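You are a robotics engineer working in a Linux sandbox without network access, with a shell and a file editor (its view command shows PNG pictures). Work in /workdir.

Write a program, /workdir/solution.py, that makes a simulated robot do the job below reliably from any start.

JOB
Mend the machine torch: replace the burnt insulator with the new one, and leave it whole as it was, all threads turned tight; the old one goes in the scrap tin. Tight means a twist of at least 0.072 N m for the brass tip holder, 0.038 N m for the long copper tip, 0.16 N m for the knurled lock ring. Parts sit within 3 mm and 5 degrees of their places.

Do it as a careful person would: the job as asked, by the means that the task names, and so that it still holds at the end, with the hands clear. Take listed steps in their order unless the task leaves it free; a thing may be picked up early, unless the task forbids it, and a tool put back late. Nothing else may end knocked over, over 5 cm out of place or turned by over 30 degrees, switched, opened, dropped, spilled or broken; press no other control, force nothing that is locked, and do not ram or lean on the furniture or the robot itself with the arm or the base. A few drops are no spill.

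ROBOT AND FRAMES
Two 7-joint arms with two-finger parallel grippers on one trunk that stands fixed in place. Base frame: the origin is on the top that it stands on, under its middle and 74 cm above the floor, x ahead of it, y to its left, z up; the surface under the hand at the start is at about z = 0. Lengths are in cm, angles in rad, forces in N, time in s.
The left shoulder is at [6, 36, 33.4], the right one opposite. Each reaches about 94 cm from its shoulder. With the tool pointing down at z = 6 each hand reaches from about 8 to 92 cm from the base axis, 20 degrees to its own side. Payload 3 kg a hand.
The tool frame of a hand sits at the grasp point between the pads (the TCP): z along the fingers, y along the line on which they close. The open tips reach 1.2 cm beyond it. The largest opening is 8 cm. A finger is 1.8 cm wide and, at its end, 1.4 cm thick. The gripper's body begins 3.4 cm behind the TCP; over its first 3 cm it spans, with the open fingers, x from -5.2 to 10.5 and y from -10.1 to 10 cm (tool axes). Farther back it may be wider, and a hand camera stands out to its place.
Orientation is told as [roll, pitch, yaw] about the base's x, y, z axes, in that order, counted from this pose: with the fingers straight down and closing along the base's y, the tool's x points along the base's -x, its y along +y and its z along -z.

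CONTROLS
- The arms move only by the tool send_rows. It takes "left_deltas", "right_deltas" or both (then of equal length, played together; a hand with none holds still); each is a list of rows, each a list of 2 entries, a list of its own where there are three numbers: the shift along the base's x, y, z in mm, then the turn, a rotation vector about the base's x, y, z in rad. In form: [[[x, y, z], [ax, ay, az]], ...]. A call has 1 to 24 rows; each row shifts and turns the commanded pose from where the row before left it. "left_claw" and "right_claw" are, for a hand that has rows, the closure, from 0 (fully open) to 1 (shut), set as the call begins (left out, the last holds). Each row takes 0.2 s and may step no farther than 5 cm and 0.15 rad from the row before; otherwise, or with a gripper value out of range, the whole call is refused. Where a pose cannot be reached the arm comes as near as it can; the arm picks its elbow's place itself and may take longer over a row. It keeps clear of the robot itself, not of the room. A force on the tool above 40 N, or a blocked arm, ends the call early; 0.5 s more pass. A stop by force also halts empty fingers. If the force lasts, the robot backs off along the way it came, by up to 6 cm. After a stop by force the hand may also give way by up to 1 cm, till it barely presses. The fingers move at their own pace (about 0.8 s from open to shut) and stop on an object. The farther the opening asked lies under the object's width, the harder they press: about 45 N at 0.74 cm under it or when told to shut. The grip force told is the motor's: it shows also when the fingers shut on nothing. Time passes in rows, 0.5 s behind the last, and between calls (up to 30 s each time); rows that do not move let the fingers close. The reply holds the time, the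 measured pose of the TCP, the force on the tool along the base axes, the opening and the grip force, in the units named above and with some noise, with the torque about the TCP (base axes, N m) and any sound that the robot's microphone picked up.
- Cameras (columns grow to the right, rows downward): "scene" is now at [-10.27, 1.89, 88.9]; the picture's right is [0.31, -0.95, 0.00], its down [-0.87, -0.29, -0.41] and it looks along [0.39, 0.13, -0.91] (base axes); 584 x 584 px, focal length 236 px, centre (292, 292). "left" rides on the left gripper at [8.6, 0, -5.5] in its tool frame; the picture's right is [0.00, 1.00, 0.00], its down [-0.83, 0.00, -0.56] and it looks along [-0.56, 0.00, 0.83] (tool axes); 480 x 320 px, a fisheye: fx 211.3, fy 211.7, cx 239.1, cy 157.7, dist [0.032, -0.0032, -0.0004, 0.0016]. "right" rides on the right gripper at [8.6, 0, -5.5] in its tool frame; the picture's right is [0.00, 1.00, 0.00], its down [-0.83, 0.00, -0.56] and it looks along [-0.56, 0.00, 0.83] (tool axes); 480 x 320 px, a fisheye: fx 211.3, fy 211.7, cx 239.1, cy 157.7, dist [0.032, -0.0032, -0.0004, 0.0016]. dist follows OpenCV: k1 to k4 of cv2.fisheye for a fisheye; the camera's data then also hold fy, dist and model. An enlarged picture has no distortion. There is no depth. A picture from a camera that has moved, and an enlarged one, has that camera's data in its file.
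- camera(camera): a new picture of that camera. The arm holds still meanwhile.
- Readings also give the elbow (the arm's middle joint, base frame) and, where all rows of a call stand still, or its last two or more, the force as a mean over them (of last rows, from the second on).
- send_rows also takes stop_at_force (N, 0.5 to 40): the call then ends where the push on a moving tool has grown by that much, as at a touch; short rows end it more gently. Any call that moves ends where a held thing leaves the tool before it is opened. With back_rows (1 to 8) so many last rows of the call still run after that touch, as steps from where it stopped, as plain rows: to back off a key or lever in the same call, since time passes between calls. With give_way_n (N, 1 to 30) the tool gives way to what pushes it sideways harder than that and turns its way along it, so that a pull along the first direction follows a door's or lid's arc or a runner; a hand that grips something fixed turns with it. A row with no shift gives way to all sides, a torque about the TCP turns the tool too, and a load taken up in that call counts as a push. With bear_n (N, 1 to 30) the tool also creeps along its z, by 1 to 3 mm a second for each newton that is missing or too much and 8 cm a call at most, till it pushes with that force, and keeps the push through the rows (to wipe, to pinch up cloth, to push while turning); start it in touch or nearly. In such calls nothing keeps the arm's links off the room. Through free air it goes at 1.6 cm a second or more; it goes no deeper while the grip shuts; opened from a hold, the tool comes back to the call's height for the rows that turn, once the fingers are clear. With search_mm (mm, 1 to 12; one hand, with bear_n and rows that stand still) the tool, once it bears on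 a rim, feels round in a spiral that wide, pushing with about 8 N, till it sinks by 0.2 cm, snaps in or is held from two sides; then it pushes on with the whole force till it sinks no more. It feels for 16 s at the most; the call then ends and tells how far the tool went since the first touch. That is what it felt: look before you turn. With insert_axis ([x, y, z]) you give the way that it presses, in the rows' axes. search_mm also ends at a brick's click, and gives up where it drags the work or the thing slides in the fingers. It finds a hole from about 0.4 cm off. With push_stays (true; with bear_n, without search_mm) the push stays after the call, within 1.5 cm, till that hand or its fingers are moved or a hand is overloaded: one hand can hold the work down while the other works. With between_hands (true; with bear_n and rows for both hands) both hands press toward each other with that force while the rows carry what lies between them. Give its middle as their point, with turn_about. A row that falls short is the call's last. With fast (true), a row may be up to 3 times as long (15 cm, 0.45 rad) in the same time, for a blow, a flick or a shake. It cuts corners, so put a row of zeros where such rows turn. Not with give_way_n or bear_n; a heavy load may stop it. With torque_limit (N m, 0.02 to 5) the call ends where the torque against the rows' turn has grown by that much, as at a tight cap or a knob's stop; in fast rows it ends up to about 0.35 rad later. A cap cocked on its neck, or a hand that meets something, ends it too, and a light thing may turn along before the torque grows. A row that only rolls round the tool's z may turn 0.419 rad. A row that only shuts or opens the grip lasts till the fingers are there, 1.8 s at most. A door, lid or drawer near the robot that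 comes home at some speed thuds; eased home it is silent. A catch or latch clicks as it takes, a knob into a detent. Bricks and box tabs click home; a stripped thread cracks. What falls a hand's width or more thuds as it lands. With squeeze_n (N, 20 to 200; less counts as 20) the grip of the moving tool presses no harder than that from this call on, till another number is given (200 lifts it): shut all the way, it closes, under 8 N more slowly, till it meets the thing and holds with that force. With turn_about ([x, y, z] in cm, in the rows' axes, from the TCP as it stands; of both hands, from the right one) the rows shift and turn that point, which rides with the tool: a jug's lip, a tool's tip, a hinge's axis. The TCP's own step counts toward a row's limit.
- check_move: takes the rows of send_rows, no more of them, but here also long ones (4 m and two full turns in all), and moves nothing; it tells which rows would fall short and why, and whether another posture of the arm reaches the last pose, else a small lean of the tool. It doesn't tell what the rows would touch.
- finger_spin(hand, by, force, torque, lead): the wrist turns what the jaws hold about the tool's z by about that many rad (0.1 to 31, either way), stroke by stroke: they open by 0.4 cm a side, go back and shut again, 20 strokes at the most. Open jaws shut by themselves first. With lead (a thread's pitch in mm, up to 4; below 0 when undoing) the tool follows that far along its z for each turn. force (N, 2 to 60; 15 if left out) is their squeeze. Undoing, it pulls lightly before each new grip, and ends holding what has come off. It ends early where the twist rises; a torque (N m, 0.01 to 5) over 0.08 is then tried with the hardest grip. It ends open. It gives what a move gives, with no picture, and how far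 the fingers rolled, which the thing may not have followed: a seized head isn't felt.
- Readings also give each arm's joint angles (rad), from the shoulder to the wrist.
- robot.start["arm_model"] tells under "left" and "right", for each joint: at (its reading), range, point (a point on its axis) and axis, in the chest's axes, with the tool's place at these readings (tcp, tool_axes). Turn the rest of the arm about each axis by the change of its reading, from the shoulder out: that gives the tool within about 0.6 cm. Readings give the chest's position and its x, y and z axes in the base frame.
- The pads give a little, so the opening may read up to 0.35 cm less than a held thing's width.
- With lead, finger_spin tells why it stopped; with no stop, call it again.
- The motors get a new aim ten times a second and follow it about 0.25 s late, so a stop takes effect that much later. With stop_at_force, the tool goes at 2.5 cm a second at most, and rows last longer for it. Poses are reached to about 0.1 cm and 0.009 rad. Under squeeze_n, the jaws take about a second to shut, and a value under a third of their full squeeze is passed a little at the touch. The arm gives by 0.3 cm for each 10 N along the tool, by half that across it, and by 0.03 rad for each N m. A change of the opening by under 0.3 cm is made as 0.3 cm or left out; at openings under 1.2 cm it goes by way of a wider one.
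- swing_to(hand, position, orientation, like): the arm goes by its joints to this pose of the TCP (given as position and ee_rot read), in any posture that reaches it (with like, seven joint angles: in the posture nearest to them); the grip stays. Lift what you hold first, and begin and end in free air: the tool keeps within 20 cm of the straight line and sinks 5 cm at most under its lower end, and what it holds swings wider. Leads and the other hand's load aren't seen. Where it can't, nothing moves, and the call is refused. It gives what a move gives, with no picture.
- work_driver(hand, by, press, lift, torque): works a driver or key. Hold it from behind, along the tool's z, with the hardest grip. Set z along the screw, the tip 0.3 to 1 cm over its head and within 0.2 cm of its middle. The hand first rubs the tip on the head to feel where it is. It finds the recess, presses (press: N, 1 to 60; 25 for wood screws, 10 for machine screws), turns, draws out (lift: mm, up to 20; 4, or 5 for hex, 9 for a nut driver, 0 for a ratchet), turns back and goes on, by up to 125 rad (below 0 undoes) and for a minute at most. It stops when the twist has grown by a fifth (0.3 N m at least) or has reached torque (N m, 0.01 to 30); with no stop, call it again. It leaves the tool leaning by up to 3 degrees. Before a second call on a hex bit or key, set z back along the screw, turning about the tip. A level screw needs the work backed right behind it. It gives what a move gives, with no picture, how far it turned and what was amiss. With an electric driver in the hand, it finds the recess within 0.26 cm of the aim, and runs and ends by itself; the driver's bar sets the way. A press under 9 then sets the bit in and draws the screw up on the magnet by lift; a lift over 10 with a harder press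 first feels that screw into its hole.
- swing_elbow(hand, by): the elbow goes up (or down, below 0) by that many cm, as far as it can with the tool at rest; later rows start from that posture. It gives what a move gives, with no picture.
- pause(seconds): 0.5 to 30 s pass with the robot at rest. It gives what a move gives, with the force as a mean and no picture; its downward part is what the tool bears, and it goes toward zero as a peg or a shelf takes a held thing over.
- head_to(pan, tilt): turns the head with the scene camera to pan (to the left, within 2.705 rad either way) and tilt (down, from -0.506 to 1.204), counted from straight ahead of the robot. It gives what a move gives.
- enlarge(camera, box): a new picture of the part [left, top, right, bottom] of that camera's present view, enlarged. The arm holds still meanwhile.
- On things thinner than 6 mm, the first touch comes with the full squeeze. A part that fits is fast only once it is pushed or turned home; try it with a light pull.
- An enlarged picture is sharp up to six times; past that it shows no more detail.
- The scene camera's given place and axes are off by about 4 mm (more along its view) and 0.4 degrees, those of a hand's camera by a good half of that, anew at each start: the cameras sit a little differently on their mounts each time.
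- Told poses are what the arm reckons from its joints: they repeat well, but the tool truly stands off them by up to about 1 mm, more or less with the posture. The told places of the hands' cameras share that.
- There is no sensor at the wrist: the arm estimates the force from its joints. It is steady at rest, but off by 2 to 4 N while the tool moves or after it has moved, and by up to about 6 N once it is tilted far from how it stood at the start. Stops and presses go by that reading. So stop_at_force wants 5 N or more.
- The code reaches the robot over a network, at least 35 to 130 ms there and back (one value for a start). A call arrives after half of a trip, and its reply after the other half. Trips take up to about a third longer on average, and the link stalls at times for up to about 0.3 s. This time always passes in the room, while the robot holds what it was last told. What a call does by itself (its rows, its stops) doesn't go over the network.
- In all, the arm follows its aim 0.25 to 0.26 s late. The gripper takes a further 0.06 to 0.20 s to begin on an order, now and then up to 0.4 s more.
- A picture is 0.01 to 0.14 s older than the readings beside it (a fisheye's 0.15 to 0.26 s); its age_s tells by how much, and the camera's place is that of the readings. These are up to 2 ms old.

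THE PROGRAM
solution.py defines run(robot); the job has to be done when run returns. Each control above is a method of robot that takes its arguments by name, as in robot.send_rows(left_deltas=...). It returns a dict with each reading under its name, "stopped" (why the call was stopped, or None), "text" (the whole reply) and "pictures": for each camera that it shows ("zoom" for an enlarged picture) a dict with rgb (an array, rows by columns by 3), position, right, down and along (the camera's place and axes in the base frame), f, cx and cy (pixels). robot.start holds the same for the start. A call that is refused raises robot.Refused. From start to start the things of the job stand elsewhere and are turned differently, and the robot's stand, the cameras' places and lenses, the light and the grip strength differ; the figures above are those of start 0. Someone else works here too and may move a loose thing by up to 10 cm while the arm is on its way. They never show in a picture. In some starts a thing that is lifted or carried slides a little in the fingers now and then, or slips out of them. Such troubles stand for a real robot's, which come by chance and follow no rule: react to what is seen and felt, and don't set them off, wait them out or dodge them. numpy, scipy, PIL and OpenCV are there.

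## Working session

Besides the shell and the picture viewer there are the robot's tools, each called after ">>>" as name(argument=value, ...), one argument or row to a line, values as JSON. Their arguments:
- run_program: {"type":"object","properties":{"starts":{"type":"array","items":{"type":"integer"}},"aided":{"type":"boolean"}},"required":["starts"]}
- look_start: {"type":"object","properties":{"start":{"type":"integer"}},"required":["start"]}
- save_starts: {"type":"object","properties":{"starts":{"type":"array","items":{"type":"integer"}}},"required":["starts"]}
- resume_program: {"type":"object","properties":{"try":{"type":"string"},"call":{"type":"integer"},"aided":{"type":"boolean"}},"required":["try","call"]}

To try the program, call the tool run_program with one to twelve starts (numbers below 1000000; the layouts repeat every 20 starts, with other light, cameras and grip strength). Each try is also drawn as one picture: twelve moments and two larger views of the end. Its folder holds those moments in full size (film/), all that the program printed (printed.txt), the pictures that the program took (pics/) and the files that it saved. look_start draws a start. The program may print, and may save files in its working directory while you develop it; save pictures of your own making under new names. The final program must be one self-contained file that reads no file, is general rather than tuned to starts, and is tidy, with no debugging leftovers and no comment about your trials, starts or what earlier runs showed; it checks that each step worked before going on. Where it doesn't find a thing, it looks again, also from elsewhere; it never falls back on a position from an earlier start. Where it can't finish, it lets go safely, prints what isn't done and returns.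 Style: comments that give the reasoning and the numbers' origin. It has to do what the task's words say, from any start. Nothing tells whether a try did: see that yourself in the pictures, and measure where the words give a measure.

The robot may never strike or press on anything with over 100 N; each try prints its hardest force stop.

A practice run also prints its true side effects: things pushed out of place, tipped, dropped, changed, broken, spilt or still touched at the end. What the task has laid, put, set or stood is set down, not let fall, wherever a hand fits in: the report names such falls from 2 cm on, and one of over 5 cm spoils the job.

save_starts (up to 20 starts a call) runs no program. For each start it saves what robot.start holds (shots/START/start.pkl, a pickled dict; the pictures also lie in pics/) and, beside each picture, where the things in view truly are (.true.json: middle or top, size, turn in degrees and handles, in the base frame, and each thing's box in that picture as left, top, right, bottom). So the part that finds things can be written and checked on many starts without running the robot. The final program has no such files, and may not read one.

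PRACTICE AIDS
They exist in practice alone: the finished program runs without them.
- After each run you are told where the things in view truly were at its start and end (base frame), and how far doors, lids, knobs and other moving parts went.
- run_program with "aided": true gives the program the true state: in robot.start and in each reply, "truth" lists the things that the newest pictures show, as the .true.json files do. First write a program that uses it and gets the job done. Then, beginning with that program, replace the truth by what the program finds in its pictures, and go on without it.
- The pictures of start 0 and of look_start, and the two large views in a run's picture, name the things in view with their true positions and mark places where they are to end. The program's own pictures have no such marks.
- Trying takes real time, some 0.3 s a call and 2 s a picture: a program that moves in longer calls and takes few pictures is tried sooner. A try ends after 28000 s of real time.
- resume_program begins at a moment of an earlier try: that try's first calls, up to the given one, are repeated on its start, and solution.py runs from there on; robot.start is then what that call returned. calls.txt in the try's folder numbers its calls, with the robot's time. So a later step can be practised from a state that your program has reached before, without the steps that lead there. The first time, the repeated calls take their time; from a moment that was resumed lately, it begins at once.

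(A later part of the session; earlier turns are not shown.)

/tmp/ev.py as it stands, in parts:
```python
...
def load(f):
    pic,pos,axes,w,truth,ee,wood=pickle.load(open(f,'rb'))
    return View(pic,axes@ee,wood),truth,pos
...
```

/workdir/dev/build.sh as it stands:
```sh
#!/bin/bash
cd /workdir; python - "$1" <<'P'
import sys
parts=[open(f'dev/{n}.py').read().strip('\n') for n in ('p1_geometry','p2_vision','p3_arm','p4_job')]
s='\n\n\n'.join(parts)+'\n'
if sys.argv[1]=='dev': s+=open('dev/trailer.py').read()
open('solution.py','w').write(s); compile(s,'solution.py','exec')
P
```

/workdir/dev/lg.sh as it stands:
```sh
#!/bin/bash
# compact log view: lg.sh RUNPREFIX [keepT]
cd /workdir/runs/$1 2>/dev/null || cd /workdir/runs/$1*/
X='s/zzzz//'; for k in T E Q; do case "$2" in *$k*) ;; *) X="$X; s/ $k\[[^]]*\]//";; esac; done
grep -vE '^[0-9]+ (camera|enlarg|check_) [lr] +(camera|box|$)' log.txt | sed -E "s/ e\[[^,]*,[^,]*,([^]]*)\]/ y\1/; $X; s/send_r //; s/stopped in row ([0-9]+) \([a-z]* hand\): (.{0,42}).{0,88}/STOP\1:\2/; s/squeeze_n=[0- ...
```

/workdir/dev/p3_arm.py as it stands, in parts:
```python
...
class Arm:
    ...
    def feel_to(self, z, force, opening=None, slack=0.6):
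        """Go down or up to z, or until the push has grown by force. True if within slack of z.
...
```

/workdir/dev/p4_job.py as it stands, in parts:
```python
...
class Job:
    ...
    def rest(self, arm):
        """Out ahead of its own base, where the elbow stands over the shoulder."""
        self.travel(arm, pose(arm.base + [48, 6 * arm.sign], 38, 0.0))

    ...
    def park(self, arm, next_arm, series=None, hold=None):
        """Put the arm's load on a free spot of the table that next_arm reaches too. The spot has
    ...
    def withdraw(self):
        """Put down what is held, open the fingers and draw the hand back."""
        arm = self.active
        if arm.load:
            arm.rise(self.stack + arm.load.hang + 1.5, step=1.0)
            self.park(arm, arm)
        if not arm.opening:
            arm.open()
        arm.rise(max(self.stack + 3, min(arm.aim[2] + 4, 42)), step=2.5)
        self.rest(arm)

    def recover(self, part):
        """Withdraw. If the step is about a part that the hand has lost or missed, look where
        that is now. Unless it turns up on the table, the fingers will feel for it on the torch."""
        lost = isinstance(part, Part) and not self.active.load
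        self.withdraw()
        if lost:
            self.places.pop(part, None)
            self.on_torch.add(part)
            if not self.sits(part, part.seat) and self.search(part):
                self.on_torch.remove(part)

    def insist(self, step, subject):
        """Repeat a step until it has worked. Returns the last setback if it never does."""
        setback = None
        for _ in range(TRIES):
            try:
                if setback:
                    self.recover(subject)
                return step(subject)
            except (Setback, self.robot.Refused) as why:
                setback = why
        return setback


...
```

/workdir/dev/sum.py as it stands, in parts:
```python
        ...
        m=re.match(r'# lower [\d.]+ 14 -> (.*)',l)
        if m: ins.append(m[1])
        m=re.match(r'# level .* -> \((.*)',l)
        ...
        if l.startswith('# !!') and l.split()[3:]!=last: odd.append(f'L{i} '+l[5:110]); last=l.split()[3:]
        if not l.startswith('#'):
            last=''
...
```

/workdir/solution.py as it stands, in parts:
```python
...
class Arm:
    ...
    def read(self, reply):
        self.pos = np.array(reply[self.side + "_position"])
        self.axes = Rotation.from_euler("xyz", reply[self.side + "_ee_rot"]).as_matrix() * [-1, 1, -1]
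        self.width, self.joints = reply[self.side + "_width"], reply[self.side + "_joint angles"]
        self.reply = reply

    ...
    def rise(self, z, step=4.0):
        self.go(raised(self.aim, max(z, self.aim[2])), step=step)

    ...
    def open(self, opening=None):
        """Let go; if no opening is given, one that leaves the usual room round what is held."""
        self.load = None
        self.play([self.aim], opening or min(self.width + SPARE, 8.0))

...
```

```bash
cd /workdir && for s in 60 62 66 69 74 78; do echo == $s; awk '/insist take_off tip/{exit} {print}' runs/027_start$s/log.txt | grep -oE '^[0-9]+ |ring\[[^]]*\] y-?[0-9]+ t[0-9]+|noz\[[^]]*\] y-?[0-9]+ t[0-9]+|SLIP|passed its limit at [0-9]+' | awk '/^[0-9]+ $/{n=$1; next} {printf "%s:%s  ", n, $0}' | grep -oE '.{0,130}SLIP.*' | cut -c1-900; done; ls runs/027_start60
```

```text
== 60
ng[32.0,-2.0,6.3] y-34 t0  166:noz[32.0,-2.0,9.8] y-91 t0  167:noz[32.0,-2.0,16.6] y-91 t0  167:ring[32.1,-2.0,12.2] y-34 t0  167:SLIP  168:noz[32.0,-2.0,9.8] y-88 t0  168:ring[32.0,-2.0,6.3] y-34 t0  182:passed its limit at 40  182:noz[32.0,-1.9,10.7] y-91 t1  182:ring[32.0,-2.0,6.3] y-36 t0  182:passed its limit at 40  183:passed its limit at 59  183:noz[32.0,-1.9,10.7] y-92 t1  183:passed its limit at 59  184:passed its limit at 47  184:noz[32.0,-2.0,10.4] y-91 t1  184:passed its limit at 47  185:passed its limit at 40  185:noz[32.0,-2.0,10.7] y-91 t1  185:passed its limit at 40  186:passed its limit at 40  186:noz[32.0,-1.9,10.7] y-91 t1  186:passed its limit at 40  187:passed its limit at 40  187:noz[32.0,-1.9,10.7] y-91 t2  187:ring[32.0,-2.0,6.3] y-37 t0  187:passed its limit at 40  188:passed its limit at 40  188:noz[31.9,-1.9,10.7] y-91 t1  188:passed its limit at 40  189:passed
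== 62
ng[27.0,-7.0,6.3] y-86 t0  172:noz[27.0,-7.0,9.8] y-91 t0  173:noz[27.0,-6.9,18.5] y-91 t0  173:ring[27.0,-7.0,14.1] y-86 t0  173:SLIP  174:noz[27.0,-7.0,9.8] y-89 t0  174:ring[27.0,-7.0,6.3] y-87 t0  188:passed its limit at 40  188:noz[27.0,-6.9,10.7] y-90 t1  188:passed its limit at 40  189:passed its limit at 40  189:noz[27.0,-6.9,10.7] y-90 t2  189:passed its limit at 40  190:noz[26.9,-6.9,25.2] y-90 t2  190:ring[27.0,-7.0,20.8] y-87 t2  193:noz[29.0,-21.0,15.2] y-87 t1  193:ring[29.0,-21.2,10.8] y-84 t1  194:noz[29.0,-20.9,10.2] y-87 t1  194:ring[29.1,-21.1,5.7] y-84 t1  195:noz[29.0,-20.9,4.4] y-87 t0  195:ring[29.0,-21.0,0.9] y-84 t0  196:noz[29.5,-20.6,4.5] y-87 t2  196:ring[29.4,-20.8,0.9] y-86 t0  197:noz[29.4,-20.7,4.4] y-87 t0  
== 66
.0,-12.0,6.3] y-86 t1  214:ring[27.0,-12.0,6.3] y-86 t0  223:noz[26.9,-12.1,17.6] y-90 t0  223:ring[26.9,-12.1,13.2] y-86 t0  223:SLIP  224:noz[27.0,-12.0,9.8] y-81 t0  224:ring[27.0,-12.0,6.3] y-79 t0  239:noz[26.9,-12.0,9.8] y-81 t0  240:passed its limit at 40  240:noz[26.9,-11.9,10.7] y-81 t1  240:passed its limit at 40  241:noz[26.9,-11.9,25.3] y-81 t2  241:ring[27.0,-12.0,20.8] y-79 t2  244:noz[32.0,1.0,25.4] y-157 t2  244:ring[31.8,0.8,21.0] y-156 t2  245:noz[32.0,1.0,10.2] y-158 t2  245:ring[31.8,0.8,5.8] y-156 t2  246:noz[32.0,0.9,4.4] y-157 t2  246:ring[31.8,0.9,0.9] y-157 t0  247:noz[31.9,0.8,4.4] y-157 t0  247:ring[31.9,0.9,0.9] y-157 t0  
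== 69
g[32.0,-2.1,6.6] y-84 t0  112:ring[32.0,-2.0,6.3] y-85 t0  121:noz[32.0,-2.0,18.5] y-90 t0  121:ring[32.0,-2.0,14.1] y-86 t0  121:SLIP  122:noz[32.0,-2.0,9.8] y-79 t0  122:ring[32.0,-2.0,6.3] y-86 t0  137:passed its limit at 40  137:noz[32.0,-1.9,10.7] y-80 t1  137:ring[32.0,-2.0,6.3] y-85 t0  137:passed its limit at 40  138:noz[31.9,-1.9,25.2] y-80 t1  138:ring[32.0,-2.0,20.7] y-86 t1  141:noz[36.5,9.8,25.3] y-153 t2  141:ring[36.4,9.7,20.9] y-159 t2  142:noz[36.8,10.9,10.1] y-161 t2  142:ring[36.6,10.9,5.7] y-167 t2  143:noz[36.8,10.9,4.4] y-161 t2  143:ring[36.7,10.9,0.9] y-167 t0  144:noz[37.3,10.4,4.4] y-160 t0  144:ring[37.2,10.4,0.9] y-163 t0  145:noz[37.4,10.3,4.4] y-160 t0  145:ring[37.3,10.4,0.9] y-163 t0  
== 74
g[31.9,-7.0,6.6] y-84 t0  112:ring[32.0,-7.0,6.3] y-84 t0  156:noz[31.9,-7.0,24.4] y-90 t0  156:ring[31.9,-7.0,20.0] y-84 t0  156:SLIP  157:noz[32.0,-7.0,9.8] y-87 t0  157:ring[32.0,-7.0,6.3] y-92 t0  172:noz[32.0,-7.0,9.8] y-88 t0  173:noz[31.9,-7.0,25.2] y-89 t1  173:ring[32.0,-7.1,20.7] y-93 t1  176:noz[29.9,-21.1,15.2] y-105 t1  176:ring[30.0,-21.2,10.7] y-109 t1  177:noz[30.0,-21.0,10.2] y-105 t1  177:ring[30.0,-21.1,5.7] y-109 t1  178:noz[30.0,-21.1,4.4] y-105 t0  178:ring[30.0,-21.2,0.9] y-109 t0  179:noz[30.5,-21.0,4.4] y-105 t0  179:ring[30.5,-21.0,0.9] y-107 t0  
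== 78
6:ring[27.0,3.0,6.3] y-71 t0  157:noz[27.0,3.0,9.8] y-92 t0  158:noz[26.9,3.0,16.6] y-92 t0  158:ring[27.0,3.0,12.2] y-71 t0  158:SLIP  159:noz[27.0,3.0,9.8] y-95 t0  159:ring[27.0,3.0,6.3] y-65 t0  174:noz[26.9,3.0,9.8] y-94 t0  175:passed its limit at 40  175:noz[26.9,3.1,10.6] y-94 t1  175:ring[27.0,3.0,6.3] y-63 t0  175:passed its limit at 40  176:noz[26.9,3.1,24.2] y-94 t1  176:ring[27.0,3.0,19.8] y-63 t1  179:noz[36.0,16.0,16.8] y-115 t1  179:ring[35.9,15.9,12.4] y-83 t1  180:noz[36.0,16.0,9.2] y-115 t1  180:ring[36.0,15.9,4.8] y-83 t1  181:noz[36.0,16.0,4.4] y-115 t0  181:ring[36.0,15.9,0.9] y-83 t0  182:ring[36.0,16.0,0.9] y-83 t0  
calls.txt
film
film.png
log.txt
pics
printed.txt
solution.py
v006.pkl
v009.pkl
v012.pkl
v013.pkl
v016.pkl
v020.pkl
v027.pkl
v030.pkl
v034.pkl
v130.pkl
v133.pkl
v138.pkl
v146.pkl
v149.pkl
v155.pkl
v178.pkl
```

```bash
cd /workdir && dev/lg.sh 027_start74 T | sed -E 's/stops so far[^|]*//' | grep -E '^(17[6-9]|180) ' | cut -c1-250;  grep -E '^(17[7-9]|180) ' runs/027_start74/log.txt | grep -oE '(noz|ring)\[.*'; dev/lg.sh 026_start41 | sed -E 's/stops so far[^|]*//' | grep -A7 'set_down' | cut -c1-200 | head -40
```

```text
176 l t348.4 p[29.96,-21.04,16.85] y-1.304 F[1.2,0.5,0.1] T[0.09,0.22,0.2] w2.58 g21.2 noz[29.9,-21.1,15.2] y-105 t1 ring[30.0,-21.2,10.7] y-109 t1
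177 l t349.6 p[29.95,-21.02,11.82] y-1.302 F[2.7,0.3,-0.1] T[0.14,0.26,0.07] w2.58 g22.1 noz[30.0,-21.0,10.2] y-105 t1 ring[30.0,-21.1,5.7] y-109 t1
178 l t353.9 p[30.03,-21.09,6.09] y-1.302 F[0.5,-1.1,-1.8] T[0.07,-0.06,0.04] w2.58 g20.7 stop_at_force=6 STOP18:the force on the tool changed by as much anoz[30.0,-21.1,4.4] y-105 t0 ring[30.0,-21.2,0.9] y-109 t0
179 l t355.3 p[30.04,-21.09,6.07] y-1.302 F[0.5,-0.7,-0.5] T[0.02,-0.07,0.0] w3.98 g0.0 noz[30.5,-21.0,4.4] y-105 t0 ring[30.5,-21.0,0.9] y-107 t0
180 l t356.5 p[30.02,-21.09,11.04] y-1.302 F[1.5,-0.7,-0.9] T[-0.03,0.24,0.02] w3.98 g0.1 
noz[30.0,-21.0,10.2] y-105 t1 ring[30.0,-21.1,5.7] y-109 t1
noz[30.0,-21.1,4.4] y-105 t0 ring[30.0,-21.2,0.9] y-109 t0
noz[30.5,-21.0,4.4] y-105 t0 ring[30.5,-21.0,0.9] y-107 t0
# >> set_down l [32.0,2.0,0.0] -1.39
133 check_ l every row is in reach 
134 l t293.2 p[31.95,1.96,16.88] y-1.382 F[-1.1,-0.6,-0.5] w2.62 g18.3 noz[32.0,1.9,15.4] y-107 t0 ring[32.0,1.9,10.9] y132 t0
135 l t294.6 p[31.98,1.99,11.78] y-1.382 F[-0.2,-0.2,-0.8] w2.62 g17.4 noz[32.0,1.9,10.3] y-107 t0 ring[32.0,1.9,5.8] y132 t0
136 l t298.8 p[32.01,2.0,5.92] y-1.382 F[-0.6,0.8,1.0] w2.62 g18.0 stop_at_force=6 STOP18:the force on the tool changed by as much anoz[32.1,1.9,4.4] y-107 t0 ring[32.0,1.9,0.9] y132 t0
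# lower 5.60 6 -> 0.32
137 l t300.1 p[32.01,2.0,5.91] y-1.382 F[-0.3,0.6,0.4] w4.2 g0.2 
138 l t301.3 p[31.95,2.03,11.12] y-1.382 F[-0.2,-0.7,-0.1] w4.2 g0.1 
--
# >> set_down l [18.0,-10.0,0.0] -1.52
180 check_ l every row is in reach 
181 l t412.1 p[21.21,-10.42,17.01] y-1.131 F[-1.2,-1.9,0.3] w1.58 g30.0 hol[21.2,-10.5,16.6] y-155 t0
182 l t414.7 p[18.0,-9.97,3.95] y-1.522 F[-1.7,-1.4,0.2] w1.58 g29.9 hol[18.0,-10.1,3.5] y-177 t0
183 l t417.1 p[17.97,-10.05,1.53] y-1.522 F[-0.6,-0.8,2.3] w1.58 g30.0 stop_at_force=6 STOP9:the force on the tool changed by as much a hol[18.0,-10.1,1.1] y-177 t0
# lower 1.20 6 -> 0.33
184 l t418.5 p[17.97,-10.05,1.53] y-1.522 F[-0.1,-1.3,1.2] w3.38 g0.0 
185 l t419.7 p[17.98,-10.01,6.68] y-1.522 F[0.2,-1.7,-0.8] w3.38 g0.0 
--
# >> set_down l [18.0,-2.0,0.0] -3.17
194 check_ l every row is in reach 
195 l t434.2 p[22.63,-5.27,14.99] y-2.472 F[-1.1,-1.3,0.2] w1.87 g17.3 dif[22.7,-5.3,14.4] y-170 t0
196 l t437.0 p[18.02,-1.98,3.44] y3.112 F[-0.2,-0.7,1.6] w1.87 g18.4 dif[18.1,-2.1,2.8] y150 t0
197 l t439.1 p[18.0,-1.96,1.46] y3.11 F[-0.9,-0.3,1.4] w1.87 g17.8 stop_at_force=6 STOP8:the force on the tool changed by as much a dif[18.1,-2.0,0.8] y149 t0
# lower 1.15 6 -> 0.31
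198 l t440.1 p[17.99,-1.96,1.45] y3.11 F[-1.1,-0.4,1.4] w3.48 g0.1 
199 l t441.1 p[18.03,-2.0,3.91] y3.11 F[-1.9,0.2,-0.6] w3.48 g0.0 
--
# >> set_down l [44.3,7.58,0.4] 0.07
214 check_ l every row is in reach 
215 l t463.4 p[44.32,7.56,3.3] y0.072 F[-1.7,-0.9,1.7] w1.87 g17.1 old[44.4,7.5,2.4] y-25 t0
216 l t465.4 p[44.33,7.57,1.78] y0.072 F[-0.6,-2.7,1.4] w1.87 g17.6 stop_at_force=6 STOP7:the force on the tool changed by as much a old[44.4,7.5,0.9] y-25 t0
# lower 1.50 6 -> 0.28
217 l t466.6 p[44.34,7.57,1.77] y0.072 F[-0.5,-2.7,1.3] w3.46 g0.1 
218 l t467.6 p[44.32,7.6,3.67] y0.072 F[-0.1,-1.9,-0.7] w3.46 g0.1 
219 check_ l every row is in reach 
--
# >> set_down l [38.0,19.0,0.0] -0.43
232 check_ l every row is in reach 
233 l t482.8 p[38.71,10.68,11.06] y-0.489 F[-0.7,-3.9,0.5] w1.87 g17.9 new[38.8,10.6,10.1] y70 t0
234 l t485.0 p[38.02,19.04,2.94] y-0.431 F[-0.6,-2.3,1.4] w1.87 g17.2 new[38.1,19.0,2.0] y74 t0
```

```bash
cd /workdir && python - <<'E'
def sub(p,pairs):
    s=open(p).read()
    for a,b in pairs:
        assert s.count(a)>=1,(p,a)
        s=s.replace(a,b)
    open(p,'w').write(s)
sub('dev/p4_job.py',[
('''        """Put down what is held, open the fingers and draw the hand back."""
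        arm = self.active
        if arm.load:
            arm.rise(self.stack + arm.load.hang + 1.5, step=1.0)
            self.park(arm, arm)
        if not arm.opening:
            arm.open()
        arm.rise(max(self.stack + 3, min(arm.aim[2] + 4, 42)), step=2.5)
        self.rest(arm)
''','''        """Park what is held, or let go of it if it is stuck, and draw the hand back.
        True if a part was parked."""
        arm = self.active
        parks = arm.load and arm.feel_to(max(arm.aim[2], self.stack + arm.load.hang + 1.5), 10)
        if parks:
            self.park(arm, arm)
        if not arm.opening:
            arm.open()
        arm.rise(max(self.stack + 3, min(arm.aim[2] + 4, 42)), step=2.5)
        self.rest(arm)
        return parks
'''),
('''        lost = isinstance(part, Part) and not self.active.load
        self.withdraw()
        if lost:
''','''        if not self.withdraw() and isinstance(part, Part):
'''),
('''        """Repeat a step until it has worked. Returns the last setback if it never does."""''','''        """Repeat a step until it has worked. Returns the last setback if it never does."""'''),
('''                return step(subject)
''','''                step(subject)
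                return None
'''),
])
sub('dev/sum.py',[("# lower [\\d.]+ 14 -> (.*)","# feel_to [\\d.]+ 14 -> (.*)"),("ins.append(m[1])","ins.append(m[1][0])"),("if not l.startswith('#'):","l=l.split('stops so far')[0]\n        if not l.startswith('#'):"),("40 N|","passed its limit|")])
E
mv dev/tweak.py dev/tweak_slips.py; rm -rf dev/__pycache__; dev/build.sh dev; tail -c 300 solution.py
```

```text
int("The torch is mended and tight, and the burnt insulator is in the tin.")


# ======== DEV ONLY
import sys, pickle, time; sys.path.insert(0, '/workdir/dev')
from wrap import Proxy
import hooks
_run = run
def run(robot):
    robot = Proxy(robot)
    hooks.install(globals(), robot)
    _run(robot)
```

>>> run_program(
  starts=[62,66,78,68,74,61,63,64,65,67,70,71],
  aided=true,
)

```text
start 62: the program ran to its end; ended at 1140 s after 632 calls; force stops 0; side effects: none; picture: runs/028_start62/film.png
truly, at the start (base frame, cm): new insulator middle [11.0, -12.4, 0.5], turned 93.0 degrees; long copper nozzle middle [27.0, -7.0, 9.8], turned -90.0 degrees; long copper tip middle [27.0, -7.0, 12.5], turned -90.0 degrees; knurled lock ring middle [27.0, -7.0, 5.4], turned -90.0 degrees; scrap tin top [31.2, 7.7, 0.4], turned -104.0 degrees; torch leaflet middle [55.0, -14.9, 13.3], turned -79.0 degrees; mug middle [61.0, 41.0, 4.8], turned 50.0 degrees; scrap tin middle [31.2, 7.7, 1.5], turned -104.0 degrees
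truly, at the end (base frame, cm): new insulator middle [27.1, -7.0, 7.5], turned -174.0 degrees; gas diffuser middle [27.0, -7.0, 8.8], turned 179.0 degrees; long copper nozzle middle [27.0, -7.0, 9.8], turned -180.0 degrees; brass tip holder middle [27.0, -7.0, 10.7], turned 167.0 degrees; knurled lock ring middle [27.0, -7.0, 5.4], turned -177.0 degrees; burnt insulator middle [31.2, 7.2, 0.9], turned -83.0 degrees; scrap tin top [31.2, 7.7, 0.4], turned -104.0 degrees; mug middle [61.0, 41.0, 4.8], turned 50.0 degrees; torch leaflet middle [55.0, -14.9, 13.3], turned -79.0 degrees
The torch is mended and tight, and the burnt insulator is in the tin.

start 66: the program ran to its end; ended at 1243 s after 723 calls; force stops 0; side effects: none; picture: runs/028_start66/film.png
truly, at the start (base frame, cm): new insulator middle [32.1, -21.9, 0.5], turned -70.0 degrees; long copper nozzle middle [27.0, -12.0, 9.8], turned -90.0 degrees; long copper tip middle [27.0, -12.0, 12.5], turned -90.0 degrees; knurled lock ring middle [27.0, -12.0, 5.4], turned -90.0 degrees; scrap tin top [22.7, 15.4, 0.4], turned -107.0 degrees; torch leaflet middle [57.3, -9.0, 13.3], turned -94.0 degrees; mug middle [61.0, 36.0, 4.8], turned 50.0 degrees
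truly, at the end (base frame, cm): new insulator middle [27.0, -12.0, 7.5], turned -131.0 degrees; long copper nozzle middle [27.0, -12.0, 9.8], turned 180.0 degrees; long copper tip middle [27.0, -12.0, 12.5], turned 45.0 degrees; knurled lock ring middle [27.0, -12.0, 5.4], turned -168.0 degrees; burnt insulator middle [22.9, 15.6, 0.9], turned 18.0 degrees; scrap tin top [22.7, 15.4, 0.4], turned -107.0 degrees; mug middle [61.0, 36.0, 4.8], turned 50.0 degrees; torch leaflet middle [57.3, -9.0, 13.3], turned -94.0 degrees
The torch is mended and tight, and the burnt insulator is in the tin.

start 78: the program ran to its end; ended at 1171 s after 613 calls; force stops 0; side effects: none; picture: runs/028_start78/film.png
truly, at the start (base frame, cm): new insulator middle [22.4, -12.4, 0.5], turned 76.0 degrees; long copper nozzle middle [27.0, 3.0, 9.8], turned -90.0 degrees; knurled lock ring middle [27.0, 3.0, 5.4], turned -90.0 degrees; scrap tin top [25.4, 32.1, 0.4], turned -53.0 degrees; mug middle [61.0, 51.0, 4.8], turned 50.0 degrees; torch leaflet middle [53.9, -10.0, 13.3], turned -75.0 degrees
truly, at the end (base frame, cm): new insulator middle [27.0, 3.0, 7.5], turned 141.0 degrees; long copper nozzle middle [27.0, 3.0, 9.8], turned 178.0 degrees; knurled lock ring middle [27.0, 3.0, 5.4], turned -162.0 degrees; scrap tin top [25.4, 32.1, 0.4], turned -53.0 degrees; mug middle [61.0, 51.0, 4.8], turned 50.0 degrees; torch leaflet middle [53.9, -10.0, 13.3], turned -75.0 degrees
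The torch is mended and tight, and the burnt insulator is in the tin.

start 68: the program ran to its end; ended at 1424 s after 753 calls; force stops 0; side effects: none; picture: runs/028_start68/film.png
truly, at the start (base frame, cm): new insulator middle [33.6, -18.9, 0.5], turned 87.0 degrees; long copper nozzle middle [32.0, 8.0, 9.8], turned -90.0 degrees; long copper tip middle [32.0, 8.0, 12.5], turned -90.0 degrees; knurled lock ring middle [32.0, 8.0, 5.4], turned -90.0 degrees; scrap tin top [36.0, 23.0, 0.4], turned -121.0 degrees; torch leaflet middle [62.1, 13.0, 13.3], turned -102.0 degrees; scrap tin middle [36.0, 23.0, 1.5], turned -121.0 degrees; mug middle [66.0, 56.0, 4.8], turned 50.0 degrees
truly, at the end (base frame, cm): new insulator middle [32.0, 8.1, 7.5], turned 23.0 degrees; long copper nozzle middle [32.0, 8.0, 9.8], turned -84.0 degrees; long copper tip middle [32.0, 8.0, 12.5], turned 26.0 degrees; knurled lock ring middle [32.0, 8.0, 5.4], turned -37.0 degrees; burnt insulator middle [36.0, 23.4, 0.9], turned -145.0 degrees; scrap tin top [36.0, 23.0, 0.4], turned -121.0 degrees; mug middle [66.0, 56.0, 4.8], turned 50.0 degrees; torch leaflet middle [62.1, 13.0, 13.3], turned -102.0 degrees
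The torch is mended and tight, and the burnt insulator is in the tin.

start 74: the program ran to its end; ended at 1019 s after 528 calls; force stops 0; side effects: none; picture: runs/028_start74/film.png
truly, at the start (base frame, cm): new insulator middle [17.8, -13.5, 0.5], turned -145.0 degrees; long copper nozzle middle [32.0, -7.0, 9.8], turned -90.0 degrees; long copper tip middle [32.0, -7.0, 12.5], turned -90.0 degrees; knurled lock ring middle [32.0, -7.0, 5.4], turned -90.0 degrees; scrap tin top [39.2, 13.6, 0.4], turned -70.0 degrees; torch leaflet middle [61.5, -2.1, 13.3], turned -80.0 degrees; mug middle [66.0, 41.0, 4.8], turned 50.0 degrees; scrap tin middle [39.2, 13.6, 1.5], turned -70.0 degrees
truly, at the end (base frame, cm): new insulator middle [32.0, -7.0, 7.5], turned 157.0 degrees; gas diffuser middle [32.0, -7.0, 8.8], turned 121.0 degrees; long copper nozzle middle [32.0, -7.0, 9.8], turned 179.0 degrees; brass tip holder middle [32.0, -7.0, 10.7], turned 172.0 degrees; long copper tip middle [32.0, -7.0, 12.5], turned 172.0 degrees; knurled lock ring middle [32.0, -7.0, 5.4], turned -63.0 degrees; burnt insulator middle [39.1, 13.5, 0.9], turned -44.0 degrees; scrap tin top [39.2, 13.6, 0.4], turned -70.0 degrees; mug middle [66.0, 41.0, 4.8], turned 50.0 degrees
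The torch is mended and tight, and the burnt insulator is in the tin.

start 61: the program ran to its end; ended at 950 s after 484 calls; force stops 0; side effects: none; picture: runs/028_start61/film.png
truly, at the start (base frame, cm): new insulator middle [40.5, -11.5, 0.5], turned 62.0 degrees; long copper nozzle middle [32.0, -12.0, 9.8], turned -90.0 degrees; long copper tip middle [32.0, -12.0, 12.5], turned -90.0 degrees; knurled lock ring middle [32.0, -12.0, 5.4], turned -90.0 degrees; scrap tin top [44.1, 7.7, 0.4], turned -56.0 degrees; torch leaflet middle [56.8, -24.0, 13.3], turned -96.0 degrees; scrap tin middle [44.1, 7.7, 1.5], turned -56.0 degrees; mug middle [66.0, 36.0, 4.8], turned 50.0 degrees
truly, at the end (base frame, cm): new insulator middle [32.0, -12.0, 7.5], turned 120.0 degrees; long copper nozzle middle [32.0, -12.0, 9.8], turned -179.0 degrees; long copper tip middle [32.0, -12.0, 12.5], turned 167.0 degrees; knurled lock ring middle [32.0, -12.0, 5.4], turned -179.0 degrees; burnt insulator middle [44.1, 7.3, 0.9], turned -27.0 degrees; scrap tin top [44.1, 7.7, 0.4], turned -56.0 degrees; torch leaflet middle [56.8, -24.0, 13.3], turned -96.0 degrees; mug middle [66.0, 36.0, 4.8], turned 50.0 degrees
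The torch is mended and tight, and the burnt insulator is in the tin.

start 63: the program ran to its end; ended at 986 s after 512 calls; force stops 0; side effects: none; picture: runs/028_start63/film.png
truly, at the start (base frame, cm): new insulator middle [37.3, -1.1, 0.5], turned 19.0 degrees; long copper nozzle middle [32.0, -12.0, 9.8], turned -90.0 degrees; long copper tip middle [32.0, -12.0, 12.5], turned -90.0 degrees; knurled lock ring middle [32.0, -12.0, 5.4], turned -90.0 degrees; scrap tin top [25.8, 12.4, 0.4], turned -96.0 degrees; torch leaflet middle [56.1, -7.7, 13.3], turned -100.0 degrees; mug middle [66.0, 36.0, 4.8], turned 50.0 degrees
truly, at the end (base frame, cm): new insulator middle [32.0, -12.0, 7.5], turned 15.0 degrees; long copper nozzle middle [32.0, -12.0, 9.8], turned 179.0 degrees; long copper tip middle [32.0, -12.0, 12.5], turned 168.0 degrees; knurled lock ring middle [32.0, -12.0, 5.4], turned 178.0 degrees; burnt insulator middle [25.7, 12.6, 0.9], turned 156.0 degrees; scrap tin top [25.8, 12.4, 0.4], turned -96.0 degrees; mug middle [66.0, 36.0, 4.8], turned 50.0 degrees
The torch is mended and tight, and the burnt insulator is in the tin.

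start 64: the program ran to its end; ended at 1026 s after 491 calls; force stops 0; side effects: none; picture: runs/028_start64/film.png
truly, at the start (base frame, cm): new insulator middle [16.3, 5.0, 0.5], turned 64.0 degrees; long copper nozzle middle [32.0, 8.0, 9.8], turned -90.0 degrees; long copper tip middle [32.0, 8.0, 12.5], turned -90.0 degrees; knurled lock ring middle [32.0, 8.0, 5.4], turned -90.0 degrees; scrap tin top [26.5, 26.5, 0.4], turned -70.0 degrees; torch leaflet middle [55.2, 3.8, 13.3], turned -93.0 degrees; scrap tin middle [26.5, 26.5, 1.5], turned -70.0 degrees
truly, at the end (base frame, cm): new insulator middle [32.0, 8.0, 7.5], turned -118.0 degrees; long copper nozzle middle [32.0, 8.0, 9.8], turned -179.0 degrees; long copper tip middle [32.0, 8.0, 12.5], turned 27.0 degrees; knurled lock ring middle [32.0, 8.0, 5.4], turned -172.0 degrees; burnt insulator middle [26.5, 26.7, 0.9], turned -98.0 degrees; scrap tin top [26.5, 26.5, 0.4], turned -70.0 degrees; mug middle [66.0, 56.0, 4.8], turned 50.0 degrees
The torch is mended and tight, and the burnt insulator is in the tin.

start 65: the program ran to its end; ended at 1110 s after 570 calls; force stops 0; side effects: none; picture: runs/028_start65/film.png
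truly, at the start (base frame, cm): new insulator middle [31.3, -17.6, 0.5], turned 144.0 degrees; long copper nozzle middle [27.0, -7.0, 9.8], turned -90.0 degrees; long copper tip middle [27.0, -7.0, 12.5], turned -90.0 degrees; knurled lock ring middle [27.0, -7.0, 5.4], turned -90.0 degrees; scrap tin top [18.3, 18.1, 0.4], turned -86.0 degrees; torch leaflet middle [53.9, -4.4, 13.3], turned -77.0 degrees
truly, at the end (base frame, cm): new insulator middle [27.0, -7.0, 7.5], turned 96.0 degrees; long copper nozzle middle [27.0, -7.0, 9.8], turned 179.0 degrees; knurled lock ring middle [27.0, -7.0, 5.4], turned -173.0 degrees; burnt insulator middle [18.0, 18.1, 0.9], turned -74.0 degrees; scrap tin top [18.3, 18.1, 0.4], turned -86.0 degrees; mug middle [61.0, 41.0, 4.8], turned 50.0 degrees
The torch is mended and tight, and the burnt insulator is in the tin.

start 67: the program ran to its end; ended at 1102 s after 596 calls; force stops 0; side effects: none; picture: runs/028_start67/film.png
truly, at the start (base frame, cm): new insulator middle [18.2, -18.4, 0.5], turned -144.0 degrees; long copper nozzle middle [32.0, -2.0, 9.8], turned -90.0 degrees; long copper tip middle [32.0, -2.0, 12.5], turned -90.0 degrees; knurled lock ring middle [32.0, -2.0, 5.4], turned -90.0 degrees; scrap tin top [32.6, 27.9, 0.4], turned -87.0 degrees; torch leaflet middle [55.9, -0.6, 13.3], turned -91.0 degrees; mug middle [66.0, 46.0, 4.8], turned 50.0 degrees
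truly, at the end (base frame, cm): new insulator middle [32.0, -2.0, 7.5], turned 106.0 degrees; gas diffuser middle [31.9, -2.0, 8.8], turned 178.0 degrees; long copper nozzle middle [32.0, -2.0, 9.8], turned 179.0 degrees; brass tip holder middle [32.0, -2.0, 10.7], turned 83.0 degrees; knurled lock ring middle [32.0, -2.0, 5.4], turned -179.0 degrees; burnt insulator middle [32.4, 28.2, 0.9], turned -86.0 degrees; scrap tin top [32.6, 27.9, 0.4], turned -87.0 degrees; mug middle [66.0, 46.0, 4.8], turned 50.0 degrees
The torch is mended and tight, and the burnt insulator is in the tin.

start 70: the program ran to its end; ended at 1073 s after 570 calls; force stops 0; side effects: none; picture: runs/028_start70/film.png
truly, at the start (base frame, cm): new insulator middle [19.6, -2.7, 0.5], turned -177.0 degrees; long copper nozzle middle [32.0, -2.0, 9.8], turned -90.0 degrees; long copper tip middle [32.0, -2.0, 12.5], turned -90.0 degrees; knurled lock ring middle [32.0, -2.0, 5.4], turned -90.0 degrees; scrap tin top [21.5, 15.8, 0.4], turned -111.0 degrees; torch leaflet middle [57.9, -0.1, 13.3], turned -94.0 degrees; mug middle [66.0, 46.0, 4.8], turned 50.0 degrees
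truly, at the end (base frame, cm): new insulator middle [32.0, -2.0, 7.5], turned 157.0 degrees; gas diffuser middle [32.0, -2.0, 8.8], turned 178.0 degrees; long copper nozzle middle [32.0, -2.0, 9.8], turned -179.0 degrees; brass tip holder middle [32.0, -2.0, 10.7], turned 176.0 degrees; long copper tip middle [32.0, -2.0, 12.5], turned 176.0 degrees; knurled lock ring middle [32.0, -2.0, 5.4], turned 180.0 degrees; burnt insulator middle [21.9, 15.8, 0.9], turned 19.0 degrees; scrap tin top [21.5, 15.8, 0.4], turned -111.0 degrees; mug middle [66.0, 46.0, 4.8], turned 50.0 degrees
The torch is mended and tight, and the burnt insulator is in the tin.

start 71: the program ran to its end; ended at 1052 s after 546 calls; force stops 0; side effects: none; picture: runs/028_start71/film.png
truly, at the start (base frame, cm): new insulator middle [29.8, -18.3, 0.5], turned -86.0 degrees; long copper nozzle middle [32.0, -2.0, 9.8], turned -90.0 degrees; long copper tip middle [32.0, -2.0, 12.5], turned -90.0 degrees; knurled lock ring middle [32.0, -2.0, 5.4], turned -90.0 degrees; scrap tin top [22.0, 12.1, 0.4], turned -126.0 degrees; torch leaflet middle [59.6, -3.8, 13.3], turned -108.0 degrees; scrap tin middle [22.0, 12.1, 1.5], turned -126.0 degrees
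truly, at the end (base frame, cm): new insulator middle [32.0, -2.0, 7.5], turned -128.0 degrees; long copper nozzle middle [32.0, -2.0, 9.8], turned 88.0 degrees; long copper tip middle [32.0, -2.0, 12.5], turned 176.0 degrees; knurled lock ring middle [32.0, -2.0, 5.4], turned 92.0 degrees; burnt insulator middle [22.2, 12.1, 0.9], turned 81.0 degrees; scrap tin top [22.0, 12.1, 0.4], turned -126.0 degrees; mug middle [66.0, 46.0, 4.8], turned 50.0 degrees
The torch is mended and tight, and the burnt insulator is in the tin.
```

```bash
cd /workdir; python dev/sum.py 028 | cut -c1-210; mkdir -p dev/v3; cp dev/p?_*.py dev/v3/
```

```text
028_start61 axis [-1.3 -0.1] Ey -36.0 ins T T T T lv 7.05 8.02 10.0 9.72 5.45 4.60 fit 0.5 loc 0.59 picks 4 srch 1 untw 1
028_start62 axis  Ey -37.0 ins T T T T lv 6.00 6.21 6.09 6.00 6.18 6.00 6.03 6.24 6.12 6.99 7.96 10.0 9.60 5.42 4.87 fit 0.09 loc 0.59 picks 8 srch 4 untw 2
     244 heard: thud|stopped in row 12 (left hand): the held thing left the tool; the commanded pose is now the measured one new[17.0,-10.4
     L319 put_on Setback the new insulator has slipped out of the fingers
     L359 pick Setback the new insulator is not where it was
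     302 heard: thud|stopped in row 5 (left hand): the held thing left the tool; the commanded pose is now the measured one new[18.1,-19.7,
     L413 set_down Setback the new insulator has slipped out of the fingers
028_start63 axis  Ey -37.0 ins T T T T lv 7.23 8.02 10.0 9.63 5.48 4.96 fit 0.56 loc 0.6 picks 5 srch 1 untw 1
028_start64 axis [-0.4  0.1] Ey -40.0 ins T T T T lv 7.14 7.90 10.0 9.51 5.45 5.05 fit 0.52 loc 0.61 picks 4 srch 1 untw 2
028_start65 axis  Ey -36.0 ins T T T T lv 7.08 8.05 10.0 9.63 5.45 4.96 fit 0.56 loc 0.61 picks 6 srch 1 untw 2
028_start66 axis [-0.7 -0.6] Ey -47.0 ins T T T T lv 7.11 7.96 10.0 9.66 5.42 4.99 fit 0.49 loc 0.6 picks 6 srch 1 untw 2
028_start67 axis [-0.7 -0.4] Ey -39.0 ins T T T T lv 6.15 6.03 6.06 6.96 7.90 9.93 9.54 5.39 4.66 fit 0.04 loc 0.61 picks 8 srch 2 untw 3
     L327 pick Setback the new insulator is not where it was
     L483 untwist Refused it found no way there; nothing moved
028_start68 axis [-0.9  0.2] Ey -43.0 ins T T T F F F F F F T lv 6.99 7.84 9.99 9.51 5.36 4.90 fit 0.65 loc 0.6 picks 11 srch 1 untw 7
     L510 put_on Setback the nozzle does not go down onto its seat
     L557 put_on Setback the nozzle does not go down onto its seat
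     L607 put_on Setback the nozzle does not go down onto its seat
     L658 put_on Setback the nozzle does not go down onto its seat
     L706 put_on Setback the nozzle does not go down onto its seat
     L748 untwist Refused it found no way there; nothing moved
     L797 put_on Setback the nozzle does not go down onto its seat
028_start70 axis [-0.6 -0.1] Ey -38.0 ins T T T T lv 6.21 6.03 6.15 6.99 7.93 10.0 9.51 5.36 4.45 fit 0.64 loc 0.58 picks 7 srch 2 untw 3
     268 stopped in row 2 (left hand): the held thing left the tool; the commanded pose is now the measured one new[41.0,15.9,0.5] y-87 t0
     L359 put_on Setback the new insulator has slipped out of the fingers
028_start71 axis  Ey -37.0 ins T T T F T lv 6.99 7.90 9.99 9.66 5.54 4.60 fit 0.55 loc 0.59 picks 6 srch 1 untw 1
     L522 put_on Setback the nozzle does not go down onto its seat
028_start74 axis  Ey -37.0 ins T T T T lv 7.14 7.00 7.00 7.03 7.93 10.0 9.63 5.45 4.84 fit 0.03 loc 0.59 picks 6 srch 2 untw 2
     L322 pick Setback the gas diffuser is not where it was
028_start78 axis [-0.2 -0.1] Ey -40.0 ins T T T T lv 7.02 7.96 9.93 9.57 5.39 4.75 fit 0.37 loc 0.6 picks 5 srch 1 untw 2
```

View /workdir/runs/028_start68/film.png

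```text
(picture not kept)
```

```bash
cd /workdir && dev/lg.sh 028_start68 | awk '/insist put_on nozzle/{f=1} f' | grep -vE '^# (grips|>> (park|untw|set_d))|check_' | sed -n '1,48p' | cut -c1-200
```

```text
# >> insist put_on nozzle
# >> put_on nozzle
# >> pick r nozzle L[18.0,11.0,5.9,0.93,0.0]
377 r t738.3 p[31.93,7.97,17.55] y0.641 F[-1.0,-0.8,-1.0] w4.21 g0.1 
379 r t740.6 p[17.99,10.93,11.1] y0.927 F[0.5,-1.4,-0.7] w4.21 g0.1 
# fit_upright nozzle [18.0,11.0,0.0] 1.50 -> (0.78,[17.9,11.0,0.0],[0.0,0.0,1.0])
381 r t741.7 p[17.9,10.94,11.11] y0.927 F[0.8,-0.6,-0.4] w4.21 g0.1 
382 r t745.5 p[17.87,10.96,5.85] y0.927 F[0.2,0.3,1.7] w4.21 g0.0 stop_at_force=8 
# feel_to 5.90 8 -> True
383 r t747.1 p[17.87,10.96,5.85] y0.927 F[0.0,0.2,1.2] w2.56 g19.9 noz[17.9,11.1,4.4] y-93 t0
384 r t748.1 p[17.87,10.96,5.85] y0.927 F[0.0,0.2,1.1] w4.25 g0.0 
385 r t751.3 p[17.85,10.9,5.93] y2.5 F[0.4,-0.8,-0.5] w4.25 g0.1 
386 r t753.1 p[17.85,10.91,5.95] y2.498 F[0.2,-1.2,0.0] w2.63 g19.2 noz[17.8,10.9,4.4] y-94 t0 ring[17.8,10.9,0.9] y-37 t0
387 r t754.5 p[17.85,10.91,8.86] y2.498 F[-0.9,-1.4,-3.5] w2.63 g20.0 noz[17.8,10.9,7.3] y-94 t0 ring[17.8,11.0,2.9] y-37 t0
389 r t757.8 p[22.97,9.82,26.94] y1.976 F[-1.4,-0.7,-0.8] w2.63 g19.9 noz[22.9,9.8,25.4] y-124 t0 ring[22.9,9.9,21.0] y-67 t0
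390 r t760.4 p[31.92,7.96,26.84] y1.044 F[-0.7,-0.4,-1.6] w2.63 g20.2 noz[31.9,8.0,25.3] y-177 t0 ring[32.0,8.0,20.8] y-121 t0
391 r t761.4 p[31.93,7.97,25.84] y1.044 F[-0.1,0.5,-1.4] w2.63 g19.9 noz[31.9,8.0,24.3] y-177 t0 ring[32.0,8.0,19.8] y-121 t0
392 r t762.4 p[31.93,7.97,25.84] y1.044 F[-0.1,0.5,-1.5] w2.63 g20.2 
393 r t763.4 p[31.85,8.0,25.85] y1.044 F[0.3,1.2,-1.7] w2.63 g19.8 noz[31.8,8.0,24.3] y-177 t0 ring[31.9,8.1,19.9] y-121 t0
394 r t768.7 p[31.9,8.05,16.69] y1.044 F[-0.5,-0.5,-0.7] w2.63 g20.3 stop_at_force=14 noz[31.9,8.1,15.2] y-177 t0 ring[31.9,8.1,10.7] y-121 t0
395 r t770.6 p[31.84,8.05,15.52] y1.044 F[-0.5,-0.1,-1.1] w2.66 g19.7 stop_at_force=14 STOP6:the force on the tool changed by as much anoz[31.8,8.0,14.0] y-177 t1 ring[31.9,8.0,9.6] y-121 t1
396 r t772.8 p[31.97,8.08,13.85] y1.035 F[-0.5,-0.4,-0.4] w2.63 g20.2 stop_at_force=14 STOP8:the force on the tool changed by as much anoz[31.9,8.0,12.4] y-178 t2 ring[31.9,7.9,8.0] y-121 t2
# feel_to 11.20 14 -> False
# !! put_on Setback the nozzle does not go down onto its seat
# >> recover nozzle
397 r t778.1 p[31.84,8.07,22.92] y1.035 F[0.4,-0.2,-2.3] w2.63 g19.8 stop_at_force=10 noz[31.8,8.0,21.5] y-178 t1 ring[31.8,8.0,17.0] y-122 t1
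398 r t780.9 p[31.88,8.02,26.85] y1.035 F[0.0,-1.7,-3.7] w2.63 g20.0 stop_at_force=10 noz[31.8,8.0,25.4] y-178 t1 ring[31.8,7.9,21.0] y-122 t1
# feel_to 26.85 10 -> True
401 r t784.3 p[31.88,-5.99,16.85] y0.471 F[-0.6,-0.8,-0.9] w2.63 g19.9 noz[31.8,-6.0,15.4] y150 t1 ring[31.7,-6.1,11.0] y-154 t1
402 r t785.5 p[31.87,-6.04,11.89] y0.471 F[-0.8,-1.1,-0.8] w2.63 g19.7 noz[31.8,-6.1,10.4] y150 t1 ring[31.7,-6.1,6.0] y-154 t1
403 r t789.7 p[31.93,-5.94,5.88] y0.471 F[-1.5,-0.7,1.3] w2.63 g19.5 stop_at_force=6 STOP18:the force on the tool changed by as much aoz[31.9,-6.0,4.4] y150 t1 ring[31.8,-6.0,0.9] y-154 t0
# feel_to 5.60 6 -> True
404 r t791.0 p[31.93,-5.94,5.87] y0.471 F[-1.0,-0.8,0.9] w4.03 g0.1 noz[31.8,-6.0,4.4] y150 t0
405 r t792.2 p[31.93,-6.02,11.05] y0.471 F[0.6,-0.2,-1.3] w4.03 g0.1 
406 r t793.6 p[31.9,-5.98,17.58] y0.471 F[0.0,-1.2,-0.9] w4.03 g0.1 
408 r t796.8 p[54.01,-42.09,37.96] y0.0 F[-0.7,1.0,0.2] w4.03 g0.0 
409 r t797.6 p[54.0,-42.05,37.97] y0.002 F[-0.7,1.0,0.2] w4.03 g0.0 
# >> put_on nozzle
# >> pick r nozzle L[32.0,-6.0,5.9,0.46,0.0]
411 r t799.3 p[54.0,-42.05,37.97] y0.002 F[-0.6,0.9,0.1] w4.36 g0.1 
413 r t802.6 p[33.62,-8.75,14.91] y0.428 F[-0.8,-1.6,-0.2] w4.36 g0.0 
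414 r t804.0 p[31.94,-6.04,11.1] y0.462 F[-0.2,-1.2,0.9] w4.36 g0.0 
# fit_upright nozzle [32.0,-6.0,0.0] 1.50 -> (0.79,[31.7,-6.04,0.0],[0.0,0.0,1.0])
416 r t805.2 p[31.73,-6.09,11.09] y0.462 F[0.4,-0.9,-0.9] w4.36 g0.1 
417 r t808.8 p[31.68,-6.09,5.91] y0.462 F[-1.0,-0.6,-0.1] w4.36 g0.1 stop_at_force=8 
# feel_to 5.90 8 -> True
418 r t810.4 p[31.67,-6.1,5.91] y0.462 F[-1.3,-0.8,0.0] w2.63 g20.1 
419 r t811.3 p[31.68,-6.09,5.91] y0.462 F[-1.1,-0.6,0.0] w4.25 g0.0 
```

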